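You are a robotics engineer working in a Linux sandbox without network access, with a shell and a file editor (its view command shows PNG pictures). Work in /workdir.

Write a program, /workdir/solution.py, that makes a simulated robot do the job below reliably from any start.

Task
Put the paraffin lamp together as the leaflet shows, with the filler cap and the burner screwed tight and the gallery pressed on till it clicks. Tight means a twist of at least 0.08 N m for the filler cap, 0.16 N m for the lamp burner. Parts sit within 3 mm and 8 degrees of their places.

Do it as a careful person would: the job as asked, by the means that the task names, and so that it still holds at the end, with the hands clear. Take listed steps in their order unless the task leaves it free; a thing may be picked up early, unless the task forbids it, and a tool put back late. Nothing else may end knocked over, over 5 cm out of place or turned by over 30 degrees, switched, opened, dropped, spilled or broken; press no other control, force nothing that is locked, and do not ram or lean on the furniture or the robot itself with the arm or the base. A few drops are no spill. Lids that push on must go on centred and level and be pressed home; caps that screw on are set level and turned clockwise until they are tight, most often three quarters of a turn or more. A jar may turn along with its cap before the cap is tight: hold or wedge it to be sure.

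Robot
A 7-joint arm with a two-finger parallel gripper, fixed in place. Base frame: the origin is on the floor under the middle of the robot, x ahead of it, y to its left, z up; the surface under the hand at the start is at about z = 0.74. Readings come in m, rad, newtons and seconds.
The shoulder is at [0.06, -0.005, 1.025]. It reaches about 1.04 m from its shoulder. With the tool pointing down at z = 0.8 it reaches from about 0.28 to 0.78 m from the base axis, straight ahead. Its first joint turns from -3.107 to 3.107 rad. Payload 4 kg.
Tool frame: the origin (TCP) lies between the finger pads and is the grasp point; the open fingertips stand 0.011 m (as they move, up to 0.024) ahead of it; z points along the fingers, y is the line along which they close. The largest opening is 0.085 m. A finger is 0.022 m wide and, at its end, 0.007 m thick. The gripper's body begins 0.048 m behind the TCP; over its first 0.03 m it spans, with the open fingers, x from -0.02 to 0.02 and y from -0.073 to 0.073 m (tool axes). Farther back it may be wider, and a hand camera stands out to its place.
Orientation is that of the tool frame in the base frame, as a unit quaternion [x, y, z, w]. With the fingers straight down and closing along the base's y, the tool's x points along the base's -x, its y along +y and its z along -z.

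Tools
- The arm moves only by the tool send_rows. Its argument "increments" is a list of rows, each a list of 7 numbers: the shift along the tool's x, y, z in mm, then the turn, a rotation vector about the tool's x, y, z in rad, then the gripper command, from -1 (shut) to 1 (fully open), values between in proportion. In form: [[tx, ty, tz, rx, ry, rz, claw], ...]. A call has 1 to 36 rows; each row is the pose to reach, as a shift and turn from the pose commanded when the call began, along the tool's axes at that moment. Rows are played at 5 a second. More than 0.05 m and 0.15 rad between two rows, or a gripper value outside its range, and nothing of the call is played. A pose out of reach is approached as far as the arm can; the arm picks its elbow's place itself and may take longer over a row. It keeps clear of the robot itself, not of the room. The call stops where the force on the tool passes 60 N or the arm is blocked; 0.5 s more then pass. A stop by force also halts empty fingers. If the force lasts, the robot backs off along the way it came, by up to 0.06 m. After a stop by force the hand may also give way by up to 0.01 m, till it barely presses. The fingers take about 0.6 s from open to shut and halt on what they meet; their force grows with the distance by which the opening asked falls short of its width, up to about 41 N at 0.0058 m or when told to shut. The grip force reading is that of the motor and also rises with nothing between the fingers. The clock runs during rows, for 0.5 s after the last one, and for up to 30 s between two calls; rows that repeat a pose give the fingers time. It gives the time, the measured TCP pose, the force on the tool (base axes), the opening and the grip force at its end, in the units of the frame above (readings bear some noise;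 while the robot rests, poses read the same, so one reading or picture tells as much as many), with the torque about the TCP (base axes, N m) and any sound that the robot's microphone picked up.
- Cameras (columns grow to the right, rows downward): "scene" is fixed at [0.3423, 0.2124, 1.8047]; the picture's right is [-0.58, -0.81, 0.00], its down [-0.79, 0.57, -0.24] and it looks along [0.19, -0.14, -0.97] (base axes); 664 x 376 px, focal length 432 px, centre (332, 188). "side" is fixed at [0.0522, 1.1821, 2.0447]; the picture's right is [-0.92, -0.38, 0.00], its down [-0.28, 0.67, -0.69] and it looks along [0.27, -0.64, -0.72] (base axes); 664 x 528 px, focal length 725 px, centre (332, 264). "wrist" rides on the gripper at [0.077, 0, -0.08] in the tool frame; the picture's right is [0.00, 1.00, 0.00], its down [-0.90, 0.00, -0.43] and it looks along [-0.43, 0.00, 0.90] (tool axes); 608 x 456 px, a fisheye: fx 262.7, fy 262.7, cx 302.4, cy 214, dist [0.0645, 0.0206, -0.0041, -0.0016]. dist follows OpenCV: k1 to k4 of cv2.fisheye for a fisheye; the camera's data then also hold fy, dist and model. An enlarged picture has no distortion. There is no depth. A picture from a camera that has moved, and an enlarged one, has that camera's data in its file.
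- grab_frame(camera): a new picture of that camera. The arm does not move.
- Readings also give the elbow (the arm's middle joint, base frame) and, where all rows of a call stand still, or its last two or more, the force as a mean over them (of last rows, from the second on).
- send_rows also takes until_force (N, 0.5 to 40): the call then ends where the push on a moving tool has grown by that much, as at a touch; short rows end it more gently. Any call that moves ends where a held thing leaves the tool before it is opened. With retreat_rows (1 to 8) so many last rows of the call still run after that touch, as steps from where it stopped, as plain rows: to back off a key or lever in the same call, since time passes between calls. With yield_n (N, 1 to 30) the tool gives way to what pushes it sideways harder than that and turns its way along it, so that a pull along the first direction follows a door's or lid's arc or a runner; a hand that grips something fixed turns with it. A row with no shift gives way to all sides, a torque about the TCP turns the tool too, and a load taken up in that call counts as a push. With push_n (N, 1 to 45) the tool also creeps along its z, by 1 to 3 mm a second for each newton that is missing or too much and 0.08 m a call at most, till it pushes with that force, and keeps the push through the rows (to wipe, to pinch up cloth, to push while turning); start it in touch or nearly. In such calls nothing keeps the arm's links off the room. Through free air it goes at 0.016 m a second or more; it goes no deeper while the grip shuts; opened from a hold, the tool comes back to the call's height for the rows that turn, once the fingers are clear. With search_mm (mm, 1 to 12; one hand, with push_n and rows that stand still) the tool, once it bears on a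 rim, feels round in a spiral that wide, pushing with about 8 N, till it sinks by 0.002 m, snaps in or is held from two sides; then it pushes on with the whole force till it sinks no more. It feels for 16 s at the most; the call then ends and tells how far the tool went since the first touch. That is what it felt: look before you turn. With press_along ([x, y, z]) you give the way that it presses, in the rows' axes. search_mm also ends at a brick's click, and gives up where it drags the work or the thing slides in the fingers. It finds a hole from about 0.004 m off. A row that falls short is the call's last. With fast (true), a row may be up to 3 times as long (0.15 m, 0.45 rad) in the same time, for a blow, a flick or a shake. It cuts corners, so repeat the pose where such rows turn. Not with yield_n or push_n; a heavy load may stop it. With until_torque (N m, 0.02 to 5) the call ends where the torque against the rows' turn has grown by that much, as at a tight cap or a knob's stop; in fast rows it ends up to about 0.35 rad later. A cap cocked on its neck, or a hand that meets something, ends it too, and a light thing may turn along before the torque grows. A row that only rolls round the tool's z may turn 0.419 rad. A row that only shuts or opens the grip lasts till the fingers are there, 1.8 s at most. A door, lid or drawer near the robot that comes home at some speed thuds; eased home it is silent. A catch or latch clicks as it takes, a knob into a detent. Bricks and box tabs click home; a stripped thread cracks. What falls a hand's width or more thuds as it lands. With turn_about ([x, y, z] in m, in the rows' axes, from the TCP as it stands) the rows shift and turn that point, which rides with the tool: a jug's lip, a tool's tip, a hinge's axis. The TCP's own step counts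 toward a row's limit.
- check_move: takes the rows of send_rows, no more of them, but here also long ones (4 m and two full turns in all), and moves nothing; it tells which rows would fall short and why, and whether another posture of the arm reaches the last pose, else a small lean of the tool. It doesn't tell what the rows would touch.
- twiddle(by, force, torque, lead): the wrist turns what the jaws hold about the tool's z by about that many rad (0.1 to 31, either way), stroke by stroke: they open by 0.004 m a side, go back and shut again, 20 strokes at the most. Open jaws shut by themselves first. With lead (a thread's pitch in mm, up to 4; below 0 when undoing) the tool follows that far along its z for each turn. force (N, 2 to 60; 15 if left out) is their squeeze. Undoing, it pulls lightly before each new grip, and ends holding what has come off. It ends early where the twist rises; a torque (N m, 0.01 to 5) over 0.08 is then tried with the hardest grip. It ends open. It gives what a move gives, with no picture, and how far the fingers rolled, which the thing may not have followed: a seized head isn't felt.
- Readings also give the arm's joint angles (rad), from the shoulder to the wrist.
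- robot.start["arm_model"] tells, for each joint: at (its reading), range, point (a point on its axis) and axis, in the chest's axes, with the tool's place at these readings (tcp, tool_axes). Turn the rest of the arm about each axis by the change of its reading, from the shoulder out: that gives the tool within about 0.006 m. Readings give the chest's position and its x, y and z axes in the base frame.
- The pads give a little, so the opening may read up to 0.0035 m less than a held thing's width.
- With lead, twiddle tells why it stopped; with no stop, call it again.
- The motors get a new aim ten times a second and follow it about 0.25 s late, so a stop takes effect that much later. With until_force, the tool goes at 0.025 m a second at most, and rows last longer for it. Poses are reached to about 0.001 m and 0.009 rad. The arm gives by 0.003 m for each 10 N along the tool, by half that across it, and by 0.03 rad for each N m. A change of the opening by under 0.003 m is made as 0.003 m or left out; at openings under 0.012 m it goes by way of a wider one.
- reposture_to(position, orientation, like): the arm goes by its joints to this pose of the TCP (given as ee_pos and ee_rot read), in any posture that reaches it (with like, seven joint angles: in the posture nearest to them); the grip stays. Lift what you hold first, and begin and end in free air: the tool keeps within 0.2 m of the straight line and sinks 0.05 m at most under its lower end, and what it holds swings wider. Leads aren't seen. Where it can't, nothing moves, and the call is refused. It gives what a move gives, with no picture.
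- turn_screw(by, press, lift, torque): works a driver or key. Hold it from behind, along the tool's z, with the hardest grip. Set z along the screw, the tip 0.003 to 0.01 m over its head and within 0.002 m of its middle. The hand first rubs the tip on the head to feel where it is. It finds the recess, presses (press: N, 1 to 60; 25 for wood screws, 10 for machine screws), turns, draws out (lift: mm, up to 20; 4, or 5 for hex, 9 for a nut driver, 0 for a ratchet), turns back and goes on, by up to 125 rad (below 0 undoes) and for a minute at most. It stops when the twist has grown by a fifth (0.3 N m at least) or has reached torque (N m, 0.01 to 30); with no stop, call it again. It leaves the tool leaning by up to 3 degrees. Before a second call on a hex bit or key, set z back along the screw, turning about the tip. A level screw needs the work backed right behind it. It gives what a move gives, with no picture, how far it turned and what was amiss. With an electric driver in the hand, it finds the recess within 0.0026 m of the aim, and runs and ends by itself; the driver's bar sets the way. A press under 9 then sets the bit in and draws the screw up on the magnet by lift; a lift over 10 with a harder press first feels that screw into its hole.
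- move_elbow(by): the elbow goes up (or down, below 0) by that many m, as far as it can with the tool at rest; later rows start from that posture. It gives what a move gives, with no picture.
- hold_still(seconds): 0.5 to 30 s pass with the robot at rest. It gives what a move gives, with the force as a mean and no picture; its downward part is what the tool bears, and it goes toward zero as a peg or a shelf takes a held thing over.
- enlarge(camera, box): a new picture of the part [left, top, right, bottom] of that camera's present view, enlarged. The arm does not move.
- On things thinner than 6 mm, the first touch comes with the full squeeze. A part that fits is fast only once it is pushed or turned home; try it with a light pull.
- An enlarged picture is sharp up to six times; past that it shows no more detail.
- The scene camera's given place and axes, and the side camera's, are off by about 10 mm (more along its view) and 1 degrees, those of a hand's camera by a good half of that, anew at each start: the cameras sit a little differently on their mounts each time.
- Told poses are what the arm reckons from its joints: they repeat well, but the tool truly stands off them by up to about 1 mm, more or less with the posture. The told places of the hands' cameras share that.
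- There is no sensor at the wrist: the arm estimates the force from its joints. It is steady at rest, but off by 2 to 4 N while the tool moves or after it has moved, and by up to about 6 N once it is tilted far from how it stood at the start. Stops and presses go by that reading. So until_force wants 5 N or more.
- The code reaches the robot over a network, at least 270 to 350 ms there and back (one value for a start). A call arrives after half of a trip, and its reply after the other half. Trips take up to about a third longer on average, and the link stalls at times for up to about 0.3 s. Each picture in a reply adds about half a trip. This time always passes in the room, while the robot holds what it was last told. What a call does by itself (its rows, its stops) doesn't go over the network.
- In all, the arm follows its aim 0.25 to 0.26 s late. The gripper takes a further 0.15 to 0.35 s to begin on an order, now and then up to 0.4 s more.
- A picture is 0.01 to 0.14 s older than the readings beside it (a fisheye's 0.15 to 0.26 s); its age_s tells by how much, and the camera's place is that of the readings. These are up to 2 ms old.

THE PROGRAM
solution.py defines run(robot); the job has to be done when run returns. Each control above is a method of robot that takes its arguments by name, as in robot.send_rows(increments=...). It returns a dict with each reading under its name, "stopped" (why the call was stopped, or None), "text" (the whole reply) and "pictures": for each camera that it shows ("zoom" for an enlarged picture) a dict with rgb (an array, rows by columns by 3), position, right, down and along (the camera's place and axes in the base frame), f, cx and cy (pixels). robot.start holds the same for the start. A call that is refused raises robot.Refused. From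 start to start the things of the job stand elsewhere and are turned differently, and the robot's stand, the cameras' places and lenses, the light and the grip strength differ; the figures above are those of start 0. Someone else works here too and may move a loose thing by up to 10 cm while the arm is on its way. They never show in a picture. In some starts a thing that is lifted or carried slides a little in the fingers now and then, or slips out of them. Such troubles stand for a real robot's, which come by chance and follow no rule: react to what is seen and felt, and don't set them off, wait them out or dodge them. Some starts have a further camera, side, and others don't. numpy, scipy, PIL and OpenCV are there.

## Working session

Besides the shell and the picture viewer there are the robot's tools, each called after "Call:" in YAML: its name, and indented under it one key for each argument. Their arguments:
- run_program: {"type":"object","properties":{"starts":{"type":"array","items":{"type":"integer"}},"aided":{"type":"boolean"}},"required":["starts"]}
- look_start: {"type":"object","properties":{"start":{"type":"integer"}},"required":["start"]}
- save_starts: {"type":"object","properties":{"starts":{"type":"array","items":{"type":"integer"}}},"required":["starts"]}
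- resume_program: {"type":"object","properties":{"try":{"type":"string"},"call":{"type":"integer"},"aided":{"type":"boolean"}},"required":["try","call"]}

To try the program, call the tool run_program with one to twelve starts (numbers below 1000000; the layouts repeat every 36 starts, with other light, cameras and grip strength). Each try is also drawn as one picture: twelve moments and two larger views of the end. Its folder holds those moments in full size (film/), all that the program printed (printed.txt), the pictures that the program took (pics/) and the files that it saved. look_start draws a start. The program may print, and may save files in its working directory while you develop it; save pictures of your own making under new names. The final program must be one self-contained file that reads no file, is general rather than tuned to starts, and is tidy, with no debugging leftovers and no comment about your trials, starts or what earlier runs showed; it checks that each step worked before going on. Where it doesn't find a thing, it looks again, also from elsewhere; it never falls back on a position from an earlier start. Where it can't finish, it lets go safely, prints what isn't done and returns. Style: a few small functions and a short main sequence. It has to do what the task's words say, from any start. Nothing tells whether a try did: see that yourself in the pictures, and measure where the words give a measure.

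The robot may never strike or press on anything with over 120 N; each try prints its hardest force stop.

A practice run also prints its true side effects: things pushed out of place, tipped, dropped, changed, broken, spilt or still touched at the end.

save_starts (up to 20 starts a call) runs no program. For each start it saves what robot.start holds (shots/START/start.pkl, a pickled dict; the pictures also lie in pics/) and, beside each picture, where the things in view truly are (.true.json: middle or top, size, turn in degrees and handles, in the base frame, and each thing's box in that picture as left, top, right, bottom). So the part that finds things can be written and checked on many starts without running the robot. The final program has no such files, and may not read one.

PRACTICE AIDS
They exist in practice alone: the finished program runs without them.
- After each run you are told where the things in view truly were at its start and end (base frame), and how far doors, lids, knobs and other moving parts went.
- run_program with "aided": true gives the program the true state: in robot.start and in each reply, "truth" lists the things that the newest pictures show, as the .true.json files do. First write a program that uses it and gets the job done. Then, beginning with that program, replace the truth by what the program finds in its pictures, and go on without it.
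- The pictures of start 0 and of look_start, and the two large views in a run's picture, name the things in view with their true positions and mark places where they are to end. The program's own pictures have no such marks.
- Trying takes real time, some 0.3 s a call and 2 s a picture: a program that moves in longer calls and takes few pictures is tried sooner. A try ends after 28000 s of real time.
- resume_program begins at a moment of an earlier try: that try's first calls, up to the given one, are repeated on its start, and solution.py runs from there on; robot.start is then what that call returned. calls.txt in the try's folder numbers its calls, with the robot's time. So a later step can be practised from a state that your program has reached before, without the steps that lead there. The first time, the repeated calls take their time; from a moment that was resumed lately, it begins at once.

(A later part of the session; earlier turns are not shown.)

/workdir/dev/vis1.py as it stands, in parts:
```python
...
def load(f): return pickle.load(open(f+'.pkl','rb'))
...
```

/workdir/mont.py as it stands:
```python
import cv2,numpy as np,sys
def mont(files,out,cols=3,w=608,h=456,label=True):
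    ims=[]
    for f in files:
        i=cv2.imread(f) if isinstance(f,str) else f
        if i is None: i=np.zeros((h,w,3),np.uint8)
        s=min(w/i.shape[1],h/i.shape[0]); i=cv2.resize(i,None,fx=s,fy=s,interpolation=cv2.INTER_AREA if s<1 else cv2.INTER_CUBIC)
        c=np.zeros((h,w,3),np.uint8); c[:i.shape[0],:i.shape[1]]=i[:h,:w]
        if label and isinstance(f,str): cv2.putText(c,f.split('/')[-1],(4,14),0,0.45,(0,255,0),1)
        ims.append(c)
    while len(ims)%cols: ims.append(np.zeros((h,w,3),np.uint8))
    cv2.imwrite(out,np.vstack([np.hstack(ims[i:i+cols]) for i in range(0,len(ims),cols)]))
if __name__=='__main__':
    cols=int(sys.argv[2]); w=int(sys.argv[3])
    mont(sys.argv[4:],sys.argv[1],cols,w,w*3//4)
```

Call:
run_program:
  starts: [0]
  aided: true

```text
start 0: the program ran to its end; ended at 633 s after 312 calls; force stops 0; side effects: none; picture: runs/009_start0/film.png
truly, at the start (base frame, m): green lamp fount middle [0.634, 0.116, 0.804], turned 79.0 degrees; wick sleeve middle [0.528, 0.292, 0.771], turned -92.0 degrees; flame spreader middle [0.608, 0.284, 0.765], turned -92.0 degrees; shade ring middle [0.542, -0.107, 0.749], turned -90.0 degrees; glass chimney middle [0.534, -0.318, 0.805], turned 160.0 degrees; white lamp shade middle [0.658, -0.201, 0.787], turned -90.0 degrees; smoke cap middle [0.688, 0.286, 0.759], turned -92.0 degrees; filler cap middle [0.407, 0.448, 0.747], turned -57.0 degrees; lamp burner middle [0.613, 0.404, 0.769], turned -92.0 degrees; chimney gallery middle [0.693, 0.401, 0.754], turned -2.0 degrees; red lamp tray middle [0.6, -0.155, 0.745], turned -90.0 degrees
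truly, at the end (base frame, m): green lamp fount middle [0.633, 0.116, 0.804], turned 63.0 degrees; wick sleeve middle [0.632, 0.115, 0.843], turned -117.0 degrees; flame spreader middle [0.633, 0.115, 0.869], turned -109.0 degrees; shade ring middle [0.632, 0.115, 0.85], turned -78.0 degrees; glass chimney middle [0.632, 0.117, 0.927], turned -155.0 degrees; white lamp shade middle [0.631, 0.115, 0.891], turned -60.0 degrees; smoke cap middle [0.632, 0.116, 0.998], turned -106.0 degrees; filler cap middle [0.678, 0.131, 0.825], turned -106.0 degrees; lamp burner middle [0.629, 0.112, 0.842], turned 47.0 degrees; chimney gallery middle [0.633, 0.116, 0.867], turned -32.0 degrees; red lamp tray middle [0.6, -0.155, 0.745], turned -90.0 degrees; blue lamp tray middle [0.61, 0.344, 0.752], turned -92.0 degrees
```

```bash
cd /workdir/runs/009_start0 && grep -v '^   move' log.txt | cut -c1-700
```

```text
cal [635.74 112.63 750.15] 6.503438893327302
cal [635.18 120.41 749.26] 5.906551118033448
cal [635.26 112.61 749.15] 6.282167146983312
cal [627.65 114.35 748.9 ] 6.840224583512679
cal [635.35 113.9  749.62] 6.403186607193983
cal [634.23 113.66 748.9 ] 6.6406657608164865
cal [629.01 111.7  748.25] 7.016853741894162
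trim [ -2.38  -2.52   9.15   3.29  10.29  -7.32 632.09 116.61 739.98] res [[ 0.31  0.13  0.1  -0.09 -0.2  -0.17 -0.02]
 [ 0.03 -0.02 -0.25 -0.18  0.02  0.09  0.37]
 [ 1.04  0.17  0.02 -0.21 -0.05 -0.12 -0.13]]
neck [39.94 26.53  0.  ] 0.047947736035220685 7.140256075653229
== filler cap 54.2
  pose (np.float64(1.9999999999999996), np.float64(0.9117652276635777), np.float64(0.0), np.float64(0.12148750313915015))
  over [405.3  448.15 740.  ] 3.8699827580739146
   jaws 0.038 0.0383 0.1 [-0.4, -0.2, 0.9]
  hover [405.45 448.   740.62] 3.1133610544829717 table 739.9799009586951
  last [0.76 0.08 0.  ] 4.345189984377639
   jaws 0 0.0232 40.0 [0.0, -1.8, 0.9]
  grip [-0.31  1.04  0.  ] 3.3394242438780943 in tool [ 0.84 -1.43 29.17]
  pose (np.float64(0.7262260957558891), np.float64(0.22974448688882093), np.float64(0.0), np.float64(0.007262260957558896))
  held [-1.65  0.29  0.93] pitch deg -0.5170932863276081 3.7803757055916485 0.33455139426633385
  target [-0.06 -0.07  0.  ] 5.89710507818698
     by green lamp fount [-0.16 -0.18  0.  ] 0.2359226627017296
  SEAT filler cap [40.24 26.56 81.75] clock: 95.5
ee_pos: [0.672, 0.1416, 0.8509]
ee_rot: [0.994, 0.113, -0.003, 0.0]
ft_force: [0.0, -0.9, 0.8]
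moment: [0.17, -0.06, 0.23]
grip_width: 0.0232
finger_force: 40.4
joint angles: [0.239, 0.93, 0.033, 1.016, -0.028, 1.201, 0.017]
elbow: [0.3891, 0.0749, 1.2758]
joints allow a turn about the tool's z of: [3.491, -3.491]
chest position: [0.0001, 0.0, 1.0248]
chest axes: [[1.0, 0.0, 0.0], [0.0, 1.0, 0.0], [0.0, 0.0, 1.0]]
stopped in row 14: the force on the tool changed by as much as was asked; the commanded pose now lies on the row's line, as far along as the tool got
   jaws 0.038 0.0383 0.0 [0.0, -1.2, 0.9]
  TWIDDLE clock: 141.2
ee_pos: [0.6729, 0.1421, 0.8492]
ee_rot: [0.842, -0.539, -0.002, -0.001]
ft_force: [-0.6, -0.2, -0.5]
mean force: [-0.5, -0.49, -0.48]
moment: [0.08, -0.16, 0.11]
grip_width: 0.0353
finger_force: 0.1
joint angles: [0.347, 0.937, 0.291, 1.028, -0.253, 1.208, -1.218]
elbow: [0.3821, 0.1109, 1.2722]
chest position: [0.0001, 0.0, 1.0248]
chest axes: [[1.0, 0.0, 0.0], [0.0, 1.0, 0.0], [0.0, 0.0, 1.0]]
fingers rolled: 7.994
strokes: 4
  truth {'name': 'filler cap', 'centre': [0.673, 0.142, 0.826], 'size': [0.024, 0.024, 0.015], 'yaw': 166.0, 'tilt': 0, 'foot_top_z': [0.818, 0.833]} {'name': 'green lamp fount', 'centre': [0.633, 0.116, 0.804], 'size': [0.144, 0.144, 0.129], 'yaw': 79.0, 'tilt': 0, 'foot_top_z': [0.74, 0.869]}
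  TWIDDLE clock: 170.4
ee_pos: [0.6733, 0.142, 0.8477]
ee_rot: [0.711, -0.703, -0.002, 0.001]
ft_force: [-0.8, -2.2, -0.2]
mean force: [-0.37, -1.61, -0.39]
moment: [0.31, -0.12, 0.27]
grip_width: 0.0353
finger_force: 0.0
joint angles: [0.379, 0.948, 0.365, 1.026, -0.318, 1.22, -1.606]
elbow: [0.3812, 0.1212, 1.268]
chest position: [0.0001, 0.0, 1.0248]
chest axes: [[1.0, 0.0, 0.0], [0.0, 1.0, 0.0], [0.0, 0.0, 1.0]]
fingers rolled: 4.224
strokes: 4
stopped: the twist at the wrist rose to the torque asked for
  truth {'name': 'filler cap', 'centre': [0.673, 0.142, 0.825], 'size': [0.024, 0.024, 0.015], 'yaw': -91.0, 'tilt': 0, 'foot_top_z': [0.817, 0.832]} {'name': 'green lamp fount', 'centre': [0.633, 0.115, 0.804], 'size': [0.144, 0.144, 0.129], 'yaw': 78.0, 'tilt': 0, 'foot_top_z': [0.74, 0.869]}
   jaws 0.038 0.0383 0.1 [-1.0, -2.1, -0.3]
  done [-0.22 -0.41 76.98] 4.914562706224916
  truth {'name': 'filler cap', 'centre': [0.673, 0.142, 0.825], 'size': [0.024, 0.024, 0.015], 'yaw': -91.0, 'tilt': 0, 'foot_top_z': [0.817, 0.832]} {'name': 'green lamp fount', 'centre': [0.633, 0.115, 0.804], 'size': [0.144, 0.144, 0.129], 'yaw': 78.0, 'tilt': 0, 'foot_top_z': [0.74, 0.869]}
== wick sleeve 173.7
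  pose (np.float64(1.9999999999999996), np.float64(0.5578306759868663), np.float64(0.0), np.float64(0.044707786097197305))
  over [526.9  293.19 746.  ] 4.08211841375786
   jaws 0.037 0.0383 0.0 [-0.5, 0.6, 1.0]
  hover [527.1  293.03 743.51] 3.6436720777044007 table 739.9799009586951
  last [ 0.   -0.36  0.  ] 3.857633645525663
   jaws 0 0.022 40.6 [-0.1, -0.4, -1.7]
  grip [-1.14  1.12  0.  ] 3.62908376931766 in tool [-0.87 -1.13 61.49]
  held [0.2  0.21 0.29] pitch deg -0.7217935867652159 0.8982392889355282 0.27876878560589763
  target [-0.4  -0.29  0.  ] 5.693245059155665
     by green lamp fount [-0.4  -0.29  0.  ] 5.693245059155665
  SEAT wick sleeve [ 0.91 -0.14 73.94] clock: 216.1
ee_pos: [0.6337, 0.115, 0.8754]
ee_rot: [0.995, 0.099, 0.0, -0.002]
ft_force: [-2.2, 0.7, 3.2]
moment: [-0.19, -0.32, 0.28]
grip_width: 0.0209
finger_force: 41.0
joint angles: [0.176, 0.798, -0.033, 1.215, 0.023, 1.129, -0.01]
elbow: [0.357, 0.048, 1.3189]
joints allow a turn about the tool's z of: [3.491, -3.491]
chest position: [-0.0, 0.0, 1.0248]
chest axes: [[1.0, 0.0, 0.0001], [0.0, 1.0, 0.0], [-0.0001, 0.0, 1.0]]
   jaws 0.037 0.0367 0.0 [0.2, 1.3, -1.2]
  done [ 1.23 -0.32 76.1 ] 4.334697019893762
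  truth {'name': 'wick sleeve', 'centre': [0.634, 0.116, 0.843], 'size': [0.023, 0.023, 0.055], 'yaw': -102.0, 'tilt': 0, 'foot_top_z': [0.816, 0.871]} {'name': 'green lamp fount', 'centre': [0.633, 0.115, 0.804], 'size': [0.144, 0.144, 0.129], 'yaw': 78.0, 'tilt': 0, 'foot_top_z': [0.74, 0.869]}
== lamp burner 219.1
  pose (np.float64(1.8999999999999995), np.float64(0.6309433577269996), np.float64(0.1), np.float64(0.03904801178038883))
  over [611.13 399.94 742.  ] 5.61934648900145
   jaws 0.044 0.0436 0.1 [-0.2, -0.8, -0.2]
  hover [611.54 400.2  744.32] 4.6920488670358935 table 739.9799009586951
  last [ 0.59 -0.06  0.  ] 3.5680283738760417
   jaws 0 0.0295 40.6 [0.4, -0.8, 0.1]
  grip [-1.14  1.5   0.  ] 3.1289705194986235 in tool [-3.83 -2.1  58.98]
  held [-1.01  1.14  0.35] pitch deg 0.012925020646706744 2.2735688939362566 0.962296729027773
  target [-0.05 -0.27  0.  ] 5.283861150307358
     by green lamp fount [-0.06 -0.28  0.  ] 6.307544498754962
     by wick sleeve [ 0.83 -0.17  0.  ] 4.852922149710934
  SEAT lamp burner [ 0.37  1.12 82.45] clock: 257.1
ee_pos: [0.6306, 0.1146, 0.8815]
ee_rot: [0.994, 0.098, 0.048, -0.006]
ft_force: [0.0, 1.4, -0.5]
moment: [-0.08, -0.1, 0.26]
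grip_width: 0.0295
finger_force: 40.9
joint angles: [0.182, 0.719, -0.026, 1.358, 0.019, 0.969, -0.012]
elbow: [0.3331, 0.044, 1.342]
joints allow a turn about the tool's z of: [3.665, -3.665]
chest position: [0.0001, 0.0, 1.0248]
chest axes: [[1.0, 0.0, 0.0], [0.0, 1.0, 0.0], [0.0, 0.0, 1.0]]
stopped in row 7: the force on the tool changed by as much as was asked; the commanded pose now lies on the row's line, as far along as the tool got
   jaws 0.044 0.0448 0.1 [-0.2, 1.1, 0.2]
  TWIDDLE clock: 300.8
ee_pos: [0.6323, 0.1153, 0.8782]
ee_rot: [0.728, -0.686, 0.003, -0.002]
ft_force: [-0.8, -0.5, 1.1]
mean force: [-0.83, -0.59, 1.22]
moment: [0.08, -0.24, 0.09]
grip_width: 0.0445
finger_force: 0.1
joint angles: [0.389, 0.801, 0.377, 1.237, -0.291, 1.148, -1.511]
elbow: [0.3429, 0.11, 1.3159]
chest position: [0.0001, 0.0, 1.0248]
chest axes: [[1.0, 0.0, 0.0], [0.0, 1.0, 0.0], [0.0, 0.0, 1.0]]
fingers rolled: 7.994
strokes: 4
  truth {'name': 'lamp burner', 'centre': [0.637, 0.112, 0.844], 'size': [0.062, 0.052, 0.05], 'yaw': 140.0, 'tilt': 0, 'foot_top_z': [0.819, 0.869]} {'name': 'green lamp fount', 'centre': [0.633, 0.116, 0.804], 'size': [0.144, 0.144, 0.129], 'yaw': 78.0, 'tilt': 0, 'foot_top_z': [0.74, 0.869]}
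  TWIDDLE clock: 352.9
ee_pos: [0.6323, 0.1156, 0.8771]
ee_rot: [1.0, 0.021, 0.0, -0.002]
ft_force: [-0.7, -0.5, -0.3]
mean force: [-0.86, -0.44, -0.29]
moment: [0.06, -0.21, 0.13]
grip_width: 0.0445
finger_force: 0.1
joint angles: [0.185, 0.792, -0.019, 1.22, 0.012, 1.129, -0.162]
elbow: [0.355, 0.0501, 1.32]
chest position: [0.0001, 0.0, 1.0248]
chest axes: [[1.0, 0.0, 0.0], [0.0, 1.0, 0.0], [0.0, 0.0, 1.0]]
fingers rolled: 7.854
strokes: 6
stopped: the twist at the wrist rose to the torque asked for
  truth {'name': 'lamp burner', 'centre': [0.629, 0.112, 0.842], 'size': [0.062, 0.052, 0.05], 'yaw': 47.0, 'tilt': 0, 'foot_top_z': [0.817, 0.867]} {'name': 'green lamp fount', 'centre': [0.633, 0.116, 0.804], 'size': [0.144, 0.144, 0.129], 'yaw': 63.0, 'tilt': 0, 'foot_top_z': [0.74, 0.869]}
   jaws 0.044 0.0445 0.1 [-0.9, -0.4, -0.5]
  done [-0.38  0.3  75.78] 3.2975164944053725
  truth {'name': 'lamp burner', 'centre': [0.629, 0.112, 0.842], 'size': [0.062, 0.052, 0.05], 'yaw': 47.0, 'tilt': 0, 'foot_top_z': [0.817, 0.867]} {'name': 'green lamp fount', 'centre': [0.633, 0.116, 0.804], 'size': [0.144, 0.144, 0.129], 'yaw': 63.0, 'tilt': 0, 'foot_top_z': [0.74, 0.869]}
== flame spreader 355.6
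  pose (np.float64(1.9999999999999996), np.float64(0.4781393480663083), np.float64(0.0), np.float64(0.04132385280965728))
  over [606.49 284.7  745.  ] 6.978933889515203
   jaws 0.034 0.0344 0.1 [-1.2, 0.0, -0.7]
  hover [606.49 284.59 746.53] 6.375141755086621 table 739.9799009586951
  last [-0.12  0.05  0.  ] 7.185393718620212
   jaws 0 0.0193 40.8 [-1.2, -0.4, -0.3]
  grip [-0.66  0.99  0.  ] 5.66824083696886 in tool [-0.19 -0.98 51.57]
  held [-0.25  0.06  0.11] pitch deg 0.356941239312352 2.889494710591612 1.9419851919272917
  target [-0.66 -0.13  0.  ] 4.425042877296882
     by green lamp fount [-0.69  0.15  0.  ] 4.4841684282653675
     by wick sleeve [-0.75 -0.35  0.  ] 5.946586044403721
     by lamp burner [0.04 0.32 0.  ] 4.449352350282942
  SEAT flame spreader [ -0.04   0.3  110.45] clock: 389.7
ee_pos: [0.6313, 0.1154, 0.902]
ee_rot: [0.995, 0.099, 0.0, 0.001]
ft_force: [-0.2, 1.5, 1.0]
moment: [0.04, -0.15, 0.07]
grip_width: 0.0193
finger_force: 40.8
joint angles: [0.173, 0.764, -0.051, 1.189, 0.038, 1.189, -0.024]
elbow: [0.3479, 0.0449, 1.3289]
joints allow a turn about the tool's z of: [3.491, -3.491]
chest position: [0.0001, 0.0, 1.0248]
chest axes: [[1.0, 0.0, 0.0], [0.0, 1.0, 0.0], [0.0, 0.0, 1.0]]
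stopped in row 24: the force on the tool changed by as much as was asked; the commanded pose now lies on the row's line, as far along as the tool got
   jaws 0.034 0.0337 0.1 [-0.5, -0.3, 0.0]
  done [ -0.43  -0.25 109.99] 5.5852783395499985
  truth {'name': 'flame spreader', 'centre': [0.633, 0.115, 0.869], 'size': [0.02, 0.02, 0.037], 'yaw': -109.0, 'tilt': 0, 'foot_top_z': [0.851, 0.888]} {'name': 'green lamp fount', 'centre': [0.633, 0.116, 0.804], 'size': [0.144, 0.144, 0.129], 'yaw': 63.0, 'tilt': 0, 'foot_top_z': [0.74, 0.869]}
== shade ring 392.8
  pose (np.float64(1.9599999999999995), np.float64(-0.018449262221937546), np.float64(0.0), np.float64(0.02404656681699143))
  over [ 540.42 -106.06  744.  ] 7.868530955413859
   jaws 0.057600000000000005 0.0576 0.2 [-0.8, -0.1, -0.6]
  hover [ 540.5  -106.2   743.92] 6.379361609076403 table 739.9799009586951
  last [ 0.75 -0.37  0.  ] 5.507019405330865
   jaws 0 0.0439 40.6 [-0.7, -0.7, 0.1]
  grip [0.79 1.32 0.  ] 4.933994743068291 in tool [ 0.98 -0.79 25.77]
  held [ 0.45 -0.08  0.01] pitch deg 0.03598362583231356 3.7310697568887874 3.229625885065238
  target [-0.56  0.3   0.  ] 2.1540388040337697
     by green lamp fount [-0.32 -0.14  0.  ] 1.9516840598166212
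     by wick sleeve [-1.82  2.99  0.  ] 2.186371691667758
     by lamp burner [-0.06  0.36  0.  ] 3.4984448544583695
     by flame spreader [-3.27 -0.93  0.  ] 3.8184539396241317
  SEAT shade ring [  0.08  -0.   104.95] clock: 434.5
ee_pos: [0.6297, 0.1152, 0.8707]
ee_rot: [0.995, 0.1, 0.0, -0.001]
ft_force: [-0.6, 0.2, 0.6]
moment: [-0.1, -0.14, 0.15]
grip_width: 0.0439
finger_force: 40.5
joint angles: [0.169, 0.794, -0.054, 1.237, 0.042, 1.11, -0.024]
elbow: [0.357, 0.045, 1.3201]
joints allow a turn about the tool's z of: [3.665, -3.665]
chest position: [0.0001, 0.0, 1.0248]
chest axes: [[1.0, 0.0, 0.0], [0.0, 1.0, 0.0], [0.0, 0.0, 1.0]]
stopped in row 24: the force on the tool changed by as much as was asked; the commanded pose now lies on the row's line, as far along as the tool got
   jaws 0.057600000000000005 0.058 0.1 [-1.0, 0.2, 0.3]
  done [  0.33   0.38 104.91] 3.8066111684138493
  truth {'name': 'shade ring', 'centre': [0.632, 0.116, 0.85], 'size': [0.114, 0.114, 0.011], 'yaw': -77.0, 'tilt': 0, 'foot_top_z': [0.845, 0.856]} {'name': 'green lamp fount', 'centre': [0.633, 0.116, 0.804], 'size': [0.144, 0.144, 0.129], 'yaw': 63.0, 'tilt': 0, 'foot_top_z': [0.74, 0.869]}
== chimney gallery 437.6
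  pose (np.float64(1.6999999999999995), np.float64(0.5646821374761104), np.float64(0.30000000000000004), np.float64(0.03783358404638561))
  over [691.09 401.65 744.  ] 7.683090914112847
   jaws 0.066 0.0661 0.0 [0.2, 0.4, 0.2]
  hover [691.28 401.59 743.61] 6.30940678581304 table 739.9799009586951
  last [ 0.32 -0.29  0.  ] 5.295193997487516
   jaws 0 0.0517 40.8 [-0.4, 0.4, -1.0]
  grip [-0.07  0.55  0.  ] 4.470532297003815 in tool [-5.61 -1.24 30.28]
  held [-0.25 -0.   -0.62] pitch deg -0.14552906190510206 4.705806040840769 1.1358413636754356
  target [1.04 0.45 0.  ] 2.475871569770634
     by green lamp fount [3.79 0.13 0.  ] 2.0750031845286956
     by wick sleeve [-1.16  3.82  0.  ] 2.480861238542712
     by lamp burner [0.56 0.78 0.  ] 4.548816550757733
     by flame spreader [ 0.96 -0.05  0.  ] 4.928567242386156
     by shade ring [1.07 0.6  0.  ] 2.8924965557812476
  SEAT chimney gallery [  0.51   0.28 117.46] clock: 481.6
ee_pos: [0.6285, 0.115, 0.888]
ee_rot: [0.983, 0.1, 0.152, -0.015]
ft_force: [-1.2, 1.1, 0.3]
moment: [-0.22, -0.2, 0.08]
grip_width: 0.0517
finger_force: 40.8
joint angles: [0.169, 0.597, -0.044, 1.623, 0.044, 0.614, -0.031]
elbow: [0.2939, 0.0341, 1.3729]
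joints allow a turn about the tool's z of: [3.84, -3.84]
chest position: [0.0001, 0.0, 1.0248]
chest axes: [[1.0, 0.0, 0.0], [0.0, 1.0, 0.0], [0.0, 0.0, 1.0]]
stopped in row 23: the force on the tool changed by as much as was asked; the commanded pose now lies on the row's line, as far along as the tool got
  PRESS [  4.94   0.78 100.46] clock: 485.9
ee_pos: [0.6322, 0.1153, 0.8709]
ee_rot: [0.981, 0.1, 0.164, -0.017]
ft_force: [-6.8, -1.3, 29.8]
mean force: [-5.65, -1.08, 21.99]
moment: [-0.22, -0.16, 0.35]
grip_width: 0.0504
finger_force: 35.7
joint angles: [0.169, 0.623, -0.042, 1.656, 0.045, 0.534, -0.03]
elbow: [0.303, 0.0359, 1.3672]
joints allow a turn about the tool's z of: [3.84, -4.014]
chest position: [-0.0005, -0.0002, 1.0247]
chest axes: [[1.0, 0.0, 0.0008], [0.0, 1.0, 0.0001], [-0.0008, -0.0001, 1.0]]
heard: snap
   jaws 0.066 0.0664 0.0 [-0.5, 0.2, -0.1]
  done [  0.33  -0.3  116.42] 4.149002722417181
  truth {'name': 'chimney gallery', 'centre': [0.633, 0.116, 0.867], 'size': [0.052, 0.052, 0.02], 'yaw': -32.0, 'tilt': 0, 'foot_top_z': [0.857, 0.877]} {'name': 'green lamp fount', 'centre': [0.633, 0.116, 0.804], 'size': [0.144, 0.144, 0.129], 'yaw': 63.0, 'tilt': 0, 'foot_top_z': [0.74, 0.869]}
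== glass chimney 489.3
  pose (np.float64(1.9999999999999996), np.float64(-0.5909180471823404), np.float64(0.0), np.float64(0.07475446200206616))
  over [ 532.17 -317.1   740.  ] 5.043847490856425
   jaws 0.05 0.0504 0.1 [-1.2, -0.1, 0.6]
  hover [ 532.13 -317.17  739.77] 4.985339687797202 table 739.9799009586951
  last [-0.15 -0.06  0.  ] 4.307394902189084
   jaws 0 0.0347 40.8 [-1.1, -0.2, 0.2]
  grip [-0.66 -0.75  0.  ] 3.9548823940460758 in tool [ -0.47   1.18 122.53]
  held [ 0.42 -1.46 -0.16] pitch deg -0.06172072582557796 4.531018328911866 1.2917350422639298
  target [-0.77 -0.11  0.  ] 3.917546308312761
     by green lamp fount [-0.67 -1.27  0.  ] 2.915654646124364
     by wick sleeve [0.09 0.54 0.  ] 3.134174744335193
     by lamp burner [-0.47 -0.55  0.  ] 6.066308471836202
     by flame spreader [0.19 0.47 0.  ] 4.993586923788272
     by shade ring [-1.58  0.14  0.  ] 5.095305835351947
     by chimney gallery [-0.63  0.06  0.  ] 5.713308663791416
  SEAT glass chimney [  0.29  -1.27 121.6 ] clock: 531.1
ee_pos: [0.6309, 0.117, 0.9841]
ee_rot: [0.995, 0.103, 0.001, 0.002]
ft_force: [-0.1, -2.1, -1.0]
moment: [-0.19, -0.29, 0.19]
grip_width: 0.0347
finger_force: 40.5
joint angles: [0.178, 0.705, -0.052, 1.033, 0.038, 1.403, -0.017]
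elbow: [0.329, 0.0431, 1.3451]
joints allow a turn about the tool's z of: [3.491, -3.491]
chest position: [-0.0, 0.0001, 1.025]
chest axes: [[1.0, 0.0, 0.0], [0.0, 1.0, 0.0001], [0.0, -0.0001, 1.0]]
stopped in row 24: the force on the tool changed by as much as was asked; the commanded pose now lies on the row's line, as far along as the tool got
   jaws 0.05 0.05 0.0 [-1.2, 0.3, -1.1]
  done [  0.24   0.67 121.38] 5.069650983575056
  truth {'name': 'glass chimney', 'centre': [0.632, 0.117, 0.927], 'size': [0.051, 0.051, 0.13], 'yaw': -155.0, 'tilt': 0, 'foot_top_z': [0.862, 0.992]} {'name': 'green lamp fount', 'centre': [0.633, 0.116, 0.804], 'size': [0.144, 0.144, 0.129], 'yaw': 63.0, 'tilt': 0, 'foot_top_z': [0.74, 0.869]}
== white lamp shade 534.7
  pose (np.float64(1.1999999999999995), np.float64(-0.32425681481322816), np.float64(0.8), np.float64(0.17357784467071202))
  over [ 656.85 -200.29  742.  ] 7.493890153671264
   jaws 0.07100000000000001 0.0713 0.1 [1.1, 0.6, -0.3]
  hover [ 656.96 -200.33  743.47] 8.038242493755263 table 739.9799009586951
  last [-0.14 -0.25  0.  ] 7.985989680642064
   jaws 0 0.0563 40.8 [0.7, 1.8, -2.0]
  grip [-0.01 -0.05  0.  ] 6.91502504035313 in tool [-62.3    0.21  73.38]
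  held [ 0.5  -0.07  0.08] pitch deg -0.15931505226497847 7.156857481240806 3.9005892532685835
  target [-0.46  1.51  0.  ] 1.199115838040224
     by green lamp fount [1.36 1.6  0.  ] 1.4248687770188224
     by wick sleeve [-3.44 -0.36  0.  ] 1.0386432629761764
     by lamp burner [-2.73  0.4   0.  ] 1.204516008460368
     by flame spreader [ 1.97 -2.99  0.  ] 0.33017648205069555
     by shade ring [-1.37  0.73  0.  ] 2.603790971888346
     by chimney gallery [-0.17  0.73  0.  ] 2.031740399669044
     by glass chimney [-0.62  1.56  0.  ] 4.658432302581974
  SEAT white lamp shade [  0.82  -0.01 114.24] clock: 582.9
ee_pos: [0.6216, 0.1163, 0.95]
ee_rot: [0.915, 0.094, 0.389, -0.04]
ft_force: [1.2, 0.9, -0.2]
moment: [-0.04, -0.4, -0.04]
grip_width: 0.0563
finger_force: 40.5
joint angles: [0.281, 0.387, 0.105, 2.101, 0.278, -0.155, -0.288]
elbow: [0.215, 0.0389, 1.4139]
joints allow a turn about the tool's z of: [4.712, -4.712]
chest position: [-0.0, 0.0001, 1.025]
chest axes: [[1.0, 0.0, 0.0], [0.0, 1.0, 0.0], [0.0, 0.0, 1.0]]
stopped in row 17: the force on the tool changed by as much as was asked; the commanded pose now lies on the row's line, as far along as the tool got
   jaws 0.07100000000000001 0.0707 0.1 [0.1, 0.9, -1.1]
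  done [  0.18  -1.92 107.09] 7.372877142960689
  truth {'name': 'white lamp shade', 'centre': [0.631, 0.115, 0.891], 'size': [0.114, 0.111, 0.086], 'yaw': -60.0, 'tilt': 0, 'foot_top_z': [0.848, 0.934]} {'name': 'green lamp fount', 'centre': [0.633, 0.116, 0.804], 'size': [0.144, 0.144, 0.129], 'yaw': 63.0, 'tilt': 0, 'foot_top_z': [0.74, 0.869]}
== smoke cap 586.4
  pose (np.float64(1.8999999999999995), np.float64(0.4273470900283368), np.float64(0.1), np.float64(0.05251699067275992))
  over [686.36 286.49 744.  ] 4.795455273958386
   jaws 0.057 0.0569 0.1 [-0.3, -0.7, -0.3]
  hover [686.55 286.48 743.43] 4.806793616883853 table 739.9799009586951
  last [0.12 0.04 0.  ] 6.194070478836655
   jaws 0 0.0432 40.1 [0.3, -0.2, -0.2]
  grip [-0.39  1.4   0.  ] 4.733893624993328 in tool [-2.1  -1.23 36.24]
  held [-0.55  0.42 -0.19] pitch deg -0.31458209129236275 4.600633626791992 0.9524397498454095
  target [ 0.9  -0.95  0.  ] 2.050616703677402
     by green lamp fount [ 1.08 -2.4   0.  ] 2.203209067585772
     by wick sleeve [ 0.53 -2.84  0.  ] 4.435913278858544
     by lamp burner [ 0.47 -1.06  0.  ] 4.901841603998563
     by flame spreader [ 0.79 -1.82  0.  ] 8.550084728738367
     by shade ring [ 0.73 -1.59  0.  ] 2.2707118975709997
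     by chimney gallery [ 0.7  -1.48  0.  ] 3.2325607301170387
     by glass chimney [ 0.9  -0.95  0.  ] 2.050616703677402
     by white lamp shade [-0.29 -2.88  0.  ] 4.2397182142847045
  SEAT smoke cap [  0.06  -0.4  242.15] clock: 627.2
ee_pos: [0.63, 0.1153, 1.0184]
ee_rot: [0.994, 0.103, 0.049, -0.004]
ft_force: [0.1, -0.5, 0.8]
moment: [-0.01, -0.09, 0.24]
grip_width: 0.0432
finger_force: 39.9
joint angles: [0.143, 0.613, -0.106, 1.1, 0.066, 1.335, -0.035]
elbow: [0.2999, 0.029, 1.369]
joints allow a turn about the tool's z of: [3.316, -3.491]
chest position: [-0.0, 0.0001, 1.025]
chest axes: [[1.0, 0.0, 0.0], [0.0, 1.0, 0.0], [0.0, 0.0, 1.0]]
stopped in row 23: the force on the tool changed by as much as was asked; the commanded pose now lies on the row's line, as far along as the tool got
   jaws 0.057 0.0576 0.0 [0.3, -0.5, 0.4]
  done [ -0.54  -0.45 242.71] 5.830256687498697
  truth {'name': 'smoke cap', 'centre': [0.632, 0.116, 0.998], 'size': [0.044, 0.044, 0.03], 'yaw': -106.0, 'tilt': 0, 'foot_top_z': [0.983, 1.013]} {'name': 'green lamp fount', 'centre': [0.633, 0.116, 0.804], 'size': [0.144, 0.144, 0.129], 'yaw': 63.0, 'tilt': 0, 'foot_top_z': [0.74, 0.869]}
```

View /workdir/runs/009_start0/film.png

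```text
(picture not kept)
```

```bash
cd /workdir/runs/009_start0 && python3 ../../mont.py ../../v/a.png 6 320 0{08,09,10,11,12,13,14,15,16,17,18,19,20,21,22,23,24,25,26,27,28,29,30,31,32,33,34,35,36,37}_*.jpg; python3 ../../mont.py ../../v/b.png 8 240 0{4,5,6,7,8,9}*.jpg; ls pics | head -5; grep '^   move' log.txt | sed -n 1,48p | cut -c1-190; python3 -c "
import pickle;print(pickle.load(open('/workdir/dev/trims.pkl','rb'))[0]*1000)"
```

```text
000_scene.json
000_scene.png
000_side.json
000_side.png
000_wrist.json
   move [ 453.4 -228.2 1140. ] err [-0.1 -0.2  0.4] rot [-2. -2.  0.] F [-0.9, -1.3, -1.3] q [-0.08  0.38  0.74  1.16 -0.26  1.69 -2.39] w 0.0851  
   move [634. 116. 990.] err [-0.1  0.4 -0.8] rot [-2.39  3.78  2.92] F [-0.3, 0.7, 0.6] q [ 0.16  0.72 -0.09  1.    0.06  1.43 -0.03] w 0.0851  
   move [634. 116. 930.] err [-0.5 -0.2 -0.9] rot [1.08 1.68 3.36] F [-0.2, 0.8, 0.5] q [-0.03  0.8  -0.48  1.12  0.35  1.3   1.58] w 0.0851  
   move [634. 116. 930.] err [-0.2 -0.2  1.5] rot [ 4.38 -3.58 -3.05] F [-1.1, -1.7, -0.5] q [ 0.17  0.74 -0.06  1.13  0.04  1.26 -0.03] w 0.0851  
   move [634. 116. 930.] err [0.8 0.  0.1] rot [-4.26 -1.35 -4.14] F [-0.2, -1.0, 0.2] q [ 0.38  0.76  0.37  1.14 -0.26  1.29 -1.63] w 0.0851  
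   move [548.62 149.76 930.  ] err [-0.42 -0.66 -0.6 ] rot [-2.39  3.78  6.9 ] F [-0.5, -1.0, -0.3] q [ 0.25  0.58 -0.08  1.45  0.05  1.12 -0.13] w 0.0851  
   move [568.43  51.74 930.  ] err [-0.33  0.26 -0.2 ] rot [ 8.16 -1.19 -3.05] F [1.3, -1.1, 0.0] q [ 0.05  0.58 -0.07  1.45  0.03  1.11  0.07] w 0.0851  
   move [584.99 106.1  930.  ] err [0.01 0.4  0.  ] rot [-5.06  0.06  1.3 ] F [0.1, 0.0, -1.6] q [ 0.21  0.36  0.02  2.14  0.06 -0.06 -0.05] w 0.0851  
   move [358.01 386.78 914.98] err [-0.51 -0.08 -0.18] rot [-3.59 -1.76 -2.37] F [0.4, 0.0, -0.9] q [ 0.82  0.55 -0.15  1.56  0.09  1.04 -0.09] w 0.0851  
   move [358.01 386.78 909.98] err [ 0.49 -0.68 -0.78] rot [0.03 4.47 2.11] F [0.2, -0.5, 0.9] q [ 0.81  0.56 -0.15  1.57  0.09  1.02 -0.07] w 0.0851  
   move [405.3  448.15 909.2 ] err [0.1  0.55 0.4 ] rot [-2.64  5.39  3.9 ] F [0.0, -1.9, -0.7] q [ 0.84  0.73 -0.14  1.24  0.1   1.18 -0.07] w 0.0383  
   move [405.3  448.15 794.39] err [ 1.1   0.85 -0.19] rot [-0.07 -8.94 -5.04] F [0.6, 0.4, 0.3] q [ 0.85  0.87 -0.12  1.38  0.12  0.9  -0.1 ] w 0.0383  
   move [405.45 448.   770.01] err [-0.25 -0.7  -0.01] rot [ 4.47 -0.03  2.11] F [0.0, -0.6, 1.4] q [ 0.84  0.9  -0.12  1.4   0.13  0.85 -0.09] w 0.0383  {'until_force': 10}
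   move [405.45 448.   770.01] err [0.65 0.3  0.59] rot [ 5.35 -1.83  2.11] F [-0.9, 0.3, 0.2] q [ 0.84  0.9  -0.12  1.39  0.13  0.85 -0.09] w 0.0383  
   move [405.45 448.   770.01] err [-0.85  0.1  -0.41] rot [-2.64  5.39 -5.04] F [-0.2, 0.2, 0.2] q [ 0.85  0.91 -0.12  1.38  0.12  0.86 -0.1 ] w 0.0383  
   move [405.45 448.   770.01] err [ 0.05 -0.4  -0.41] rot [-7.18 -3.52  3.9 ] F [-0.3, 0.0, 0.8] q [ 0.85  0.91 -0.12  1.38  0.13  0.86 -0.09] w 0.0383  
   move [405.5  447.5  919.15] err [ 1.5   0.3  -0.35] rot [-0.88  1.79 -0.  ] F [-0.7, -0.8, 0.1] q [ 0.84  0.71 -0.14  1.24  0.11  1.19 -0.07] w 0.0232  
   move [620.9  129.71 919.15] err [-0.8  -0.41 -1.35] rot [-0.69  5.96 -5.34] F [-1.0, -1.5, 0.6] q [ 0.24  0.73  0.04  1.19 -0.02  1.22  0.02] w 0.0232  
   move [620.9  129.71 910.15] err [-0.3   0.19  0.65] rot [ 0.92 -7.95  6.81] F [-1.6, 0.6, -0.8] q [ 0.24  0.73  0.03  1.22 -0.02  1.18  0.02] w 0.0232  
   move [671.48 141.48 910.15] err [-0.28  0.22 -1.15] rot [-0.69  5.96 -3.35] F [-1.2, -0.9, -0.7] q [ 0.24  0.88  0.04  0.93 -0.03  1.34  0.02] w 0.0232  
   move [671.48 141.48 859.15] err [ 0.62 -0.18  1.35] rot [-1.53 -4.2  -3.35] F [-0.6, -0.3, 0.2] q [ 0.24  0.91  0.04  1.02 -0.03  1.2   0.02] w 0.0232  
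   move [671.48 141.48 859.15] err [ 0.52 -0.28  0.55] rot [3.52 4.43 6.81] F [0.0, -1.6, -1.1] q [ 0.23  0.92  0.03  1.01 -0.03  1.22  0.03] w 0.0232  
   move [671.48 141.48 859.15] err [-1.08  0.12 -0.55] rot [-1.76 -2.22 -3.35] F [0.5, 0.9, -0.9] q [ 0.24  0.91  0.04  1.03 -0.03  1.2   0.02] w 0.0232  
   move [671.48 141.48 854.15] err [ 0.82 -0.18  0.35] rot [-1.76 -2.22 -3.35] F [-0.3, -0.8, 0.1] q [ 0.24  0.92  0.04  1.03 -0.03  1.19  0.02] w 0.0232  {'until_force': 7}
   move [671.48 141.48 840.15] err [ 0.52  0.12 10.75] rot [-0.69  5.96 -3.35] F [0.0, -0.9, 0.8] q [ 0.24  0.93  0.03  1.02 -0.03  1.2   0.02] w 0.0232 stopped in row 14: the force on the t
   move [671.9 141.5 920.9] err [ 0.6  0.5 -0.7] rot [-1.99 -0.23 -0.  ] F [-1.0, -0.4, 0.4] q [ 0.24  0.87  0.03  0.92 -0.03  1.36  0.02] w 0.0383  
   move [671.97 143.07 921.13] err [-0.07  0.43  0.17] rot [-1.16  3.83  6.  ] F [-0.5, -0.8, 0.0] q [ 0.21  0.87 -0.04  0.91  0.04  1.37  0.34] w 0.0383  
   move [671.97 143.07 861.13] err [ 0.63 -0.57 -0.03] rot [-0.58  1.91  2.17] F [-0.8, 0.2, 0.0] q [ 0.21  0.92 -0.04  1.    0.04  1.22  0.34] w 0.0383  
   move [671.97 143.07 851.13] err [-0.47  0.23 -0.33] rot [-1.16  3.83  2.17] F [0.7, -0.3, 0.7] q [ 0.21  0.93 -0.04  1.02  0.04  1.2   0.34] w 0.0383  
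   move [671.97 143.07 851.13] err [-0.57  0.23 -0.13] rot [ 2.89 -9.58 -6.07] F [-0.2, -1.0, 1.0] q [ 0.21  0.92 -0.04  1.04  0.04  1.17  0.33] w 0.0383  
   move [671.97 143.07 851.13] err [ 0.33 -0.57  0.87] rot [-0.58  1.91  2.17] F [-0.8, -1.0, 0.0] q [ 0.21  0.93 -0.04  1.01  0.04  1.2   0.34] w 0.0383  
   move [673.3 142.  877.8] err [-0.3 -0.7 -0.3] rot [0. 0. 0.] F [-1.3, -0.6, -0.4] q [ 0.38  0.92  0.37  0.99 -0.31  1.28 -1.61] w 0.0383  
   move [673.   141.3  914.98] err [0.1  0.2  0.22] rot [0. 0. 0.] F [0.0, -0.5, -0.8] q [ 0.37  0.89  0.38  0.93 -0.3   1.38 -1.63] w 0.0383  
   move [460.83 251.55 914.98] err [0.27 1.75 0.72] rot [-0.82 -4.39 -0.96] F [-1.6, -0.7, -0.4] q [ 0.46  0.52 -0.15  1.61  0.09  1.01 -0.08] w 0.0383  
   move [460.83 251.55 909.98] err [-0.43 -1.15 -0.78] rot [ 4.67  5.5  -4.8 ] F [-0.4, 0.4, 0.8] q [ 0.45  0.53 -0.15  1.62  0.08  1.   -0.07] w 0.0383  
   move [526.9  293.19 909.5 ] err [0.6  0.51 0.7 ] rot [-7.42  4.11  5.36] F [-1.6, -0.4, 0.1] q [ 0.49  0.7  -0.14  1.3   0.1   1.16 -0.07] w 0.0383  
   move [526.9  293.19 840.45] err [ 0.    0.31 -0.15] rot [ 5.5  -4.67 -4.8 ] F [0.2, 0.2, -0.9] q [ 0.49  0.77 -0.13  1.41  0.11  0.96 -0.09] w 0.0383  
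   move [527.1  293.03 804.96] err [-0.4   0.27 -0.56] rot [-2.47  1.37  3.44] F [-0.2, 0.0, -0.7] q [ 0.49  0.83 -0.12  1.43  0.12  0.9  -0.09] w 0.0383  {'until_force': 10}
   move [527.1  293.03 804.96] err [ 0.6  -0.53 -0.26] rot [-2.47  1.37  3.44] F [-0.6, 1.1, -0.1] q [ 0.49  0.83 -0.12  1.43  0.12  0.9  -0.08] w 0.0383  
   move [527.1  293.03 804.96] err [-0.2   0.17 -0.16] rot [ 5.5  -4.67 -6.73] F [-0.4, -0.3, -1.5] q [ 0.49  0.82 -0.12  1.44  0.11  0.88 -0.09] w 0.0383  
   move [527.   293.3  951.47] err [ 1.   -0.1  -0.67] rot [-0.54  1.93  0.  ] F [-1.8, -0.4, -0.4] q [ 0.48  0.65 -0.14  1.25  0.09  1.24 -0.07] w 0.0212  
   move [582.21 105.29 951.47] err [-0.01  1.01  1.13] rot [-1.79 -2.19  7.21] F [0.0, 0.0, 0.4] q [ 0.18  0.6  -0.04  1.32  0.03  1.21 -0.01] w 0.0209  
   move [582.21 105.29 942.47] err [ 0.39 -0.79 -0.07] rot [ 0.2  -1.99 -2.73] F [-0.8, -0.2, 0.4] q [ 0.17  0.61 -0.04  1.34  0.02  1.19 -0.02] w 0.0209  
   move [632.76 115.38 942.47] err [-0.46  0.62  0.33] rot [-2.39  3.78 -2.73] F [-1.3, -1.0, -0.2] q [ 0.18  0.74 -0.03  1.11  0.02  1.3  -0.01] w 0.0209  
   move [632.76 115.38 934.47] err [ 0.24 -1.08 -0.67] rot [ 6.17 -1.39 -2.73] F [-0.6, 0.1, 0.7] q [ 0.17  0.74 -0.04  1.13  0.02  1.27 -0.01] w 0.0209  
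   move [632.76 115.38 934.47] err [-0.06  1.12  0.23] rot [-2.39  3.78  7.21] F [-1.1, -0.7, 0.2] q [ 0.18  0.74 -0.03  1.12  0.02  1.28 -0.01] w 0.0209  
   move [632.76 115.38 934.47] err [-0.66 -0.38  0.43] rot [-2.19  1.79 -0.74] F [-0.6, -0.2, -0.7] q [ 0.18  0.74 -0.03  1.12  0.02  1.28 -0.01] w 0.0209  
   move [632.76 115.38 886.47] err [ 0.24  0.22 -1.17] rot [-1.39 -6.17 -2.73] F [0.1, -1.3, -0.1] q [ 0.18  0.78 -0.03  1.21  0.03  1.15 -0.02] w 0.0209  {'until_force': 7}
[ -2.18717108  -1.76410092   9.48690359   0.92627363  11.07472687
  -7.14742147 632.01335974 116.55040674 740.70153076]
```

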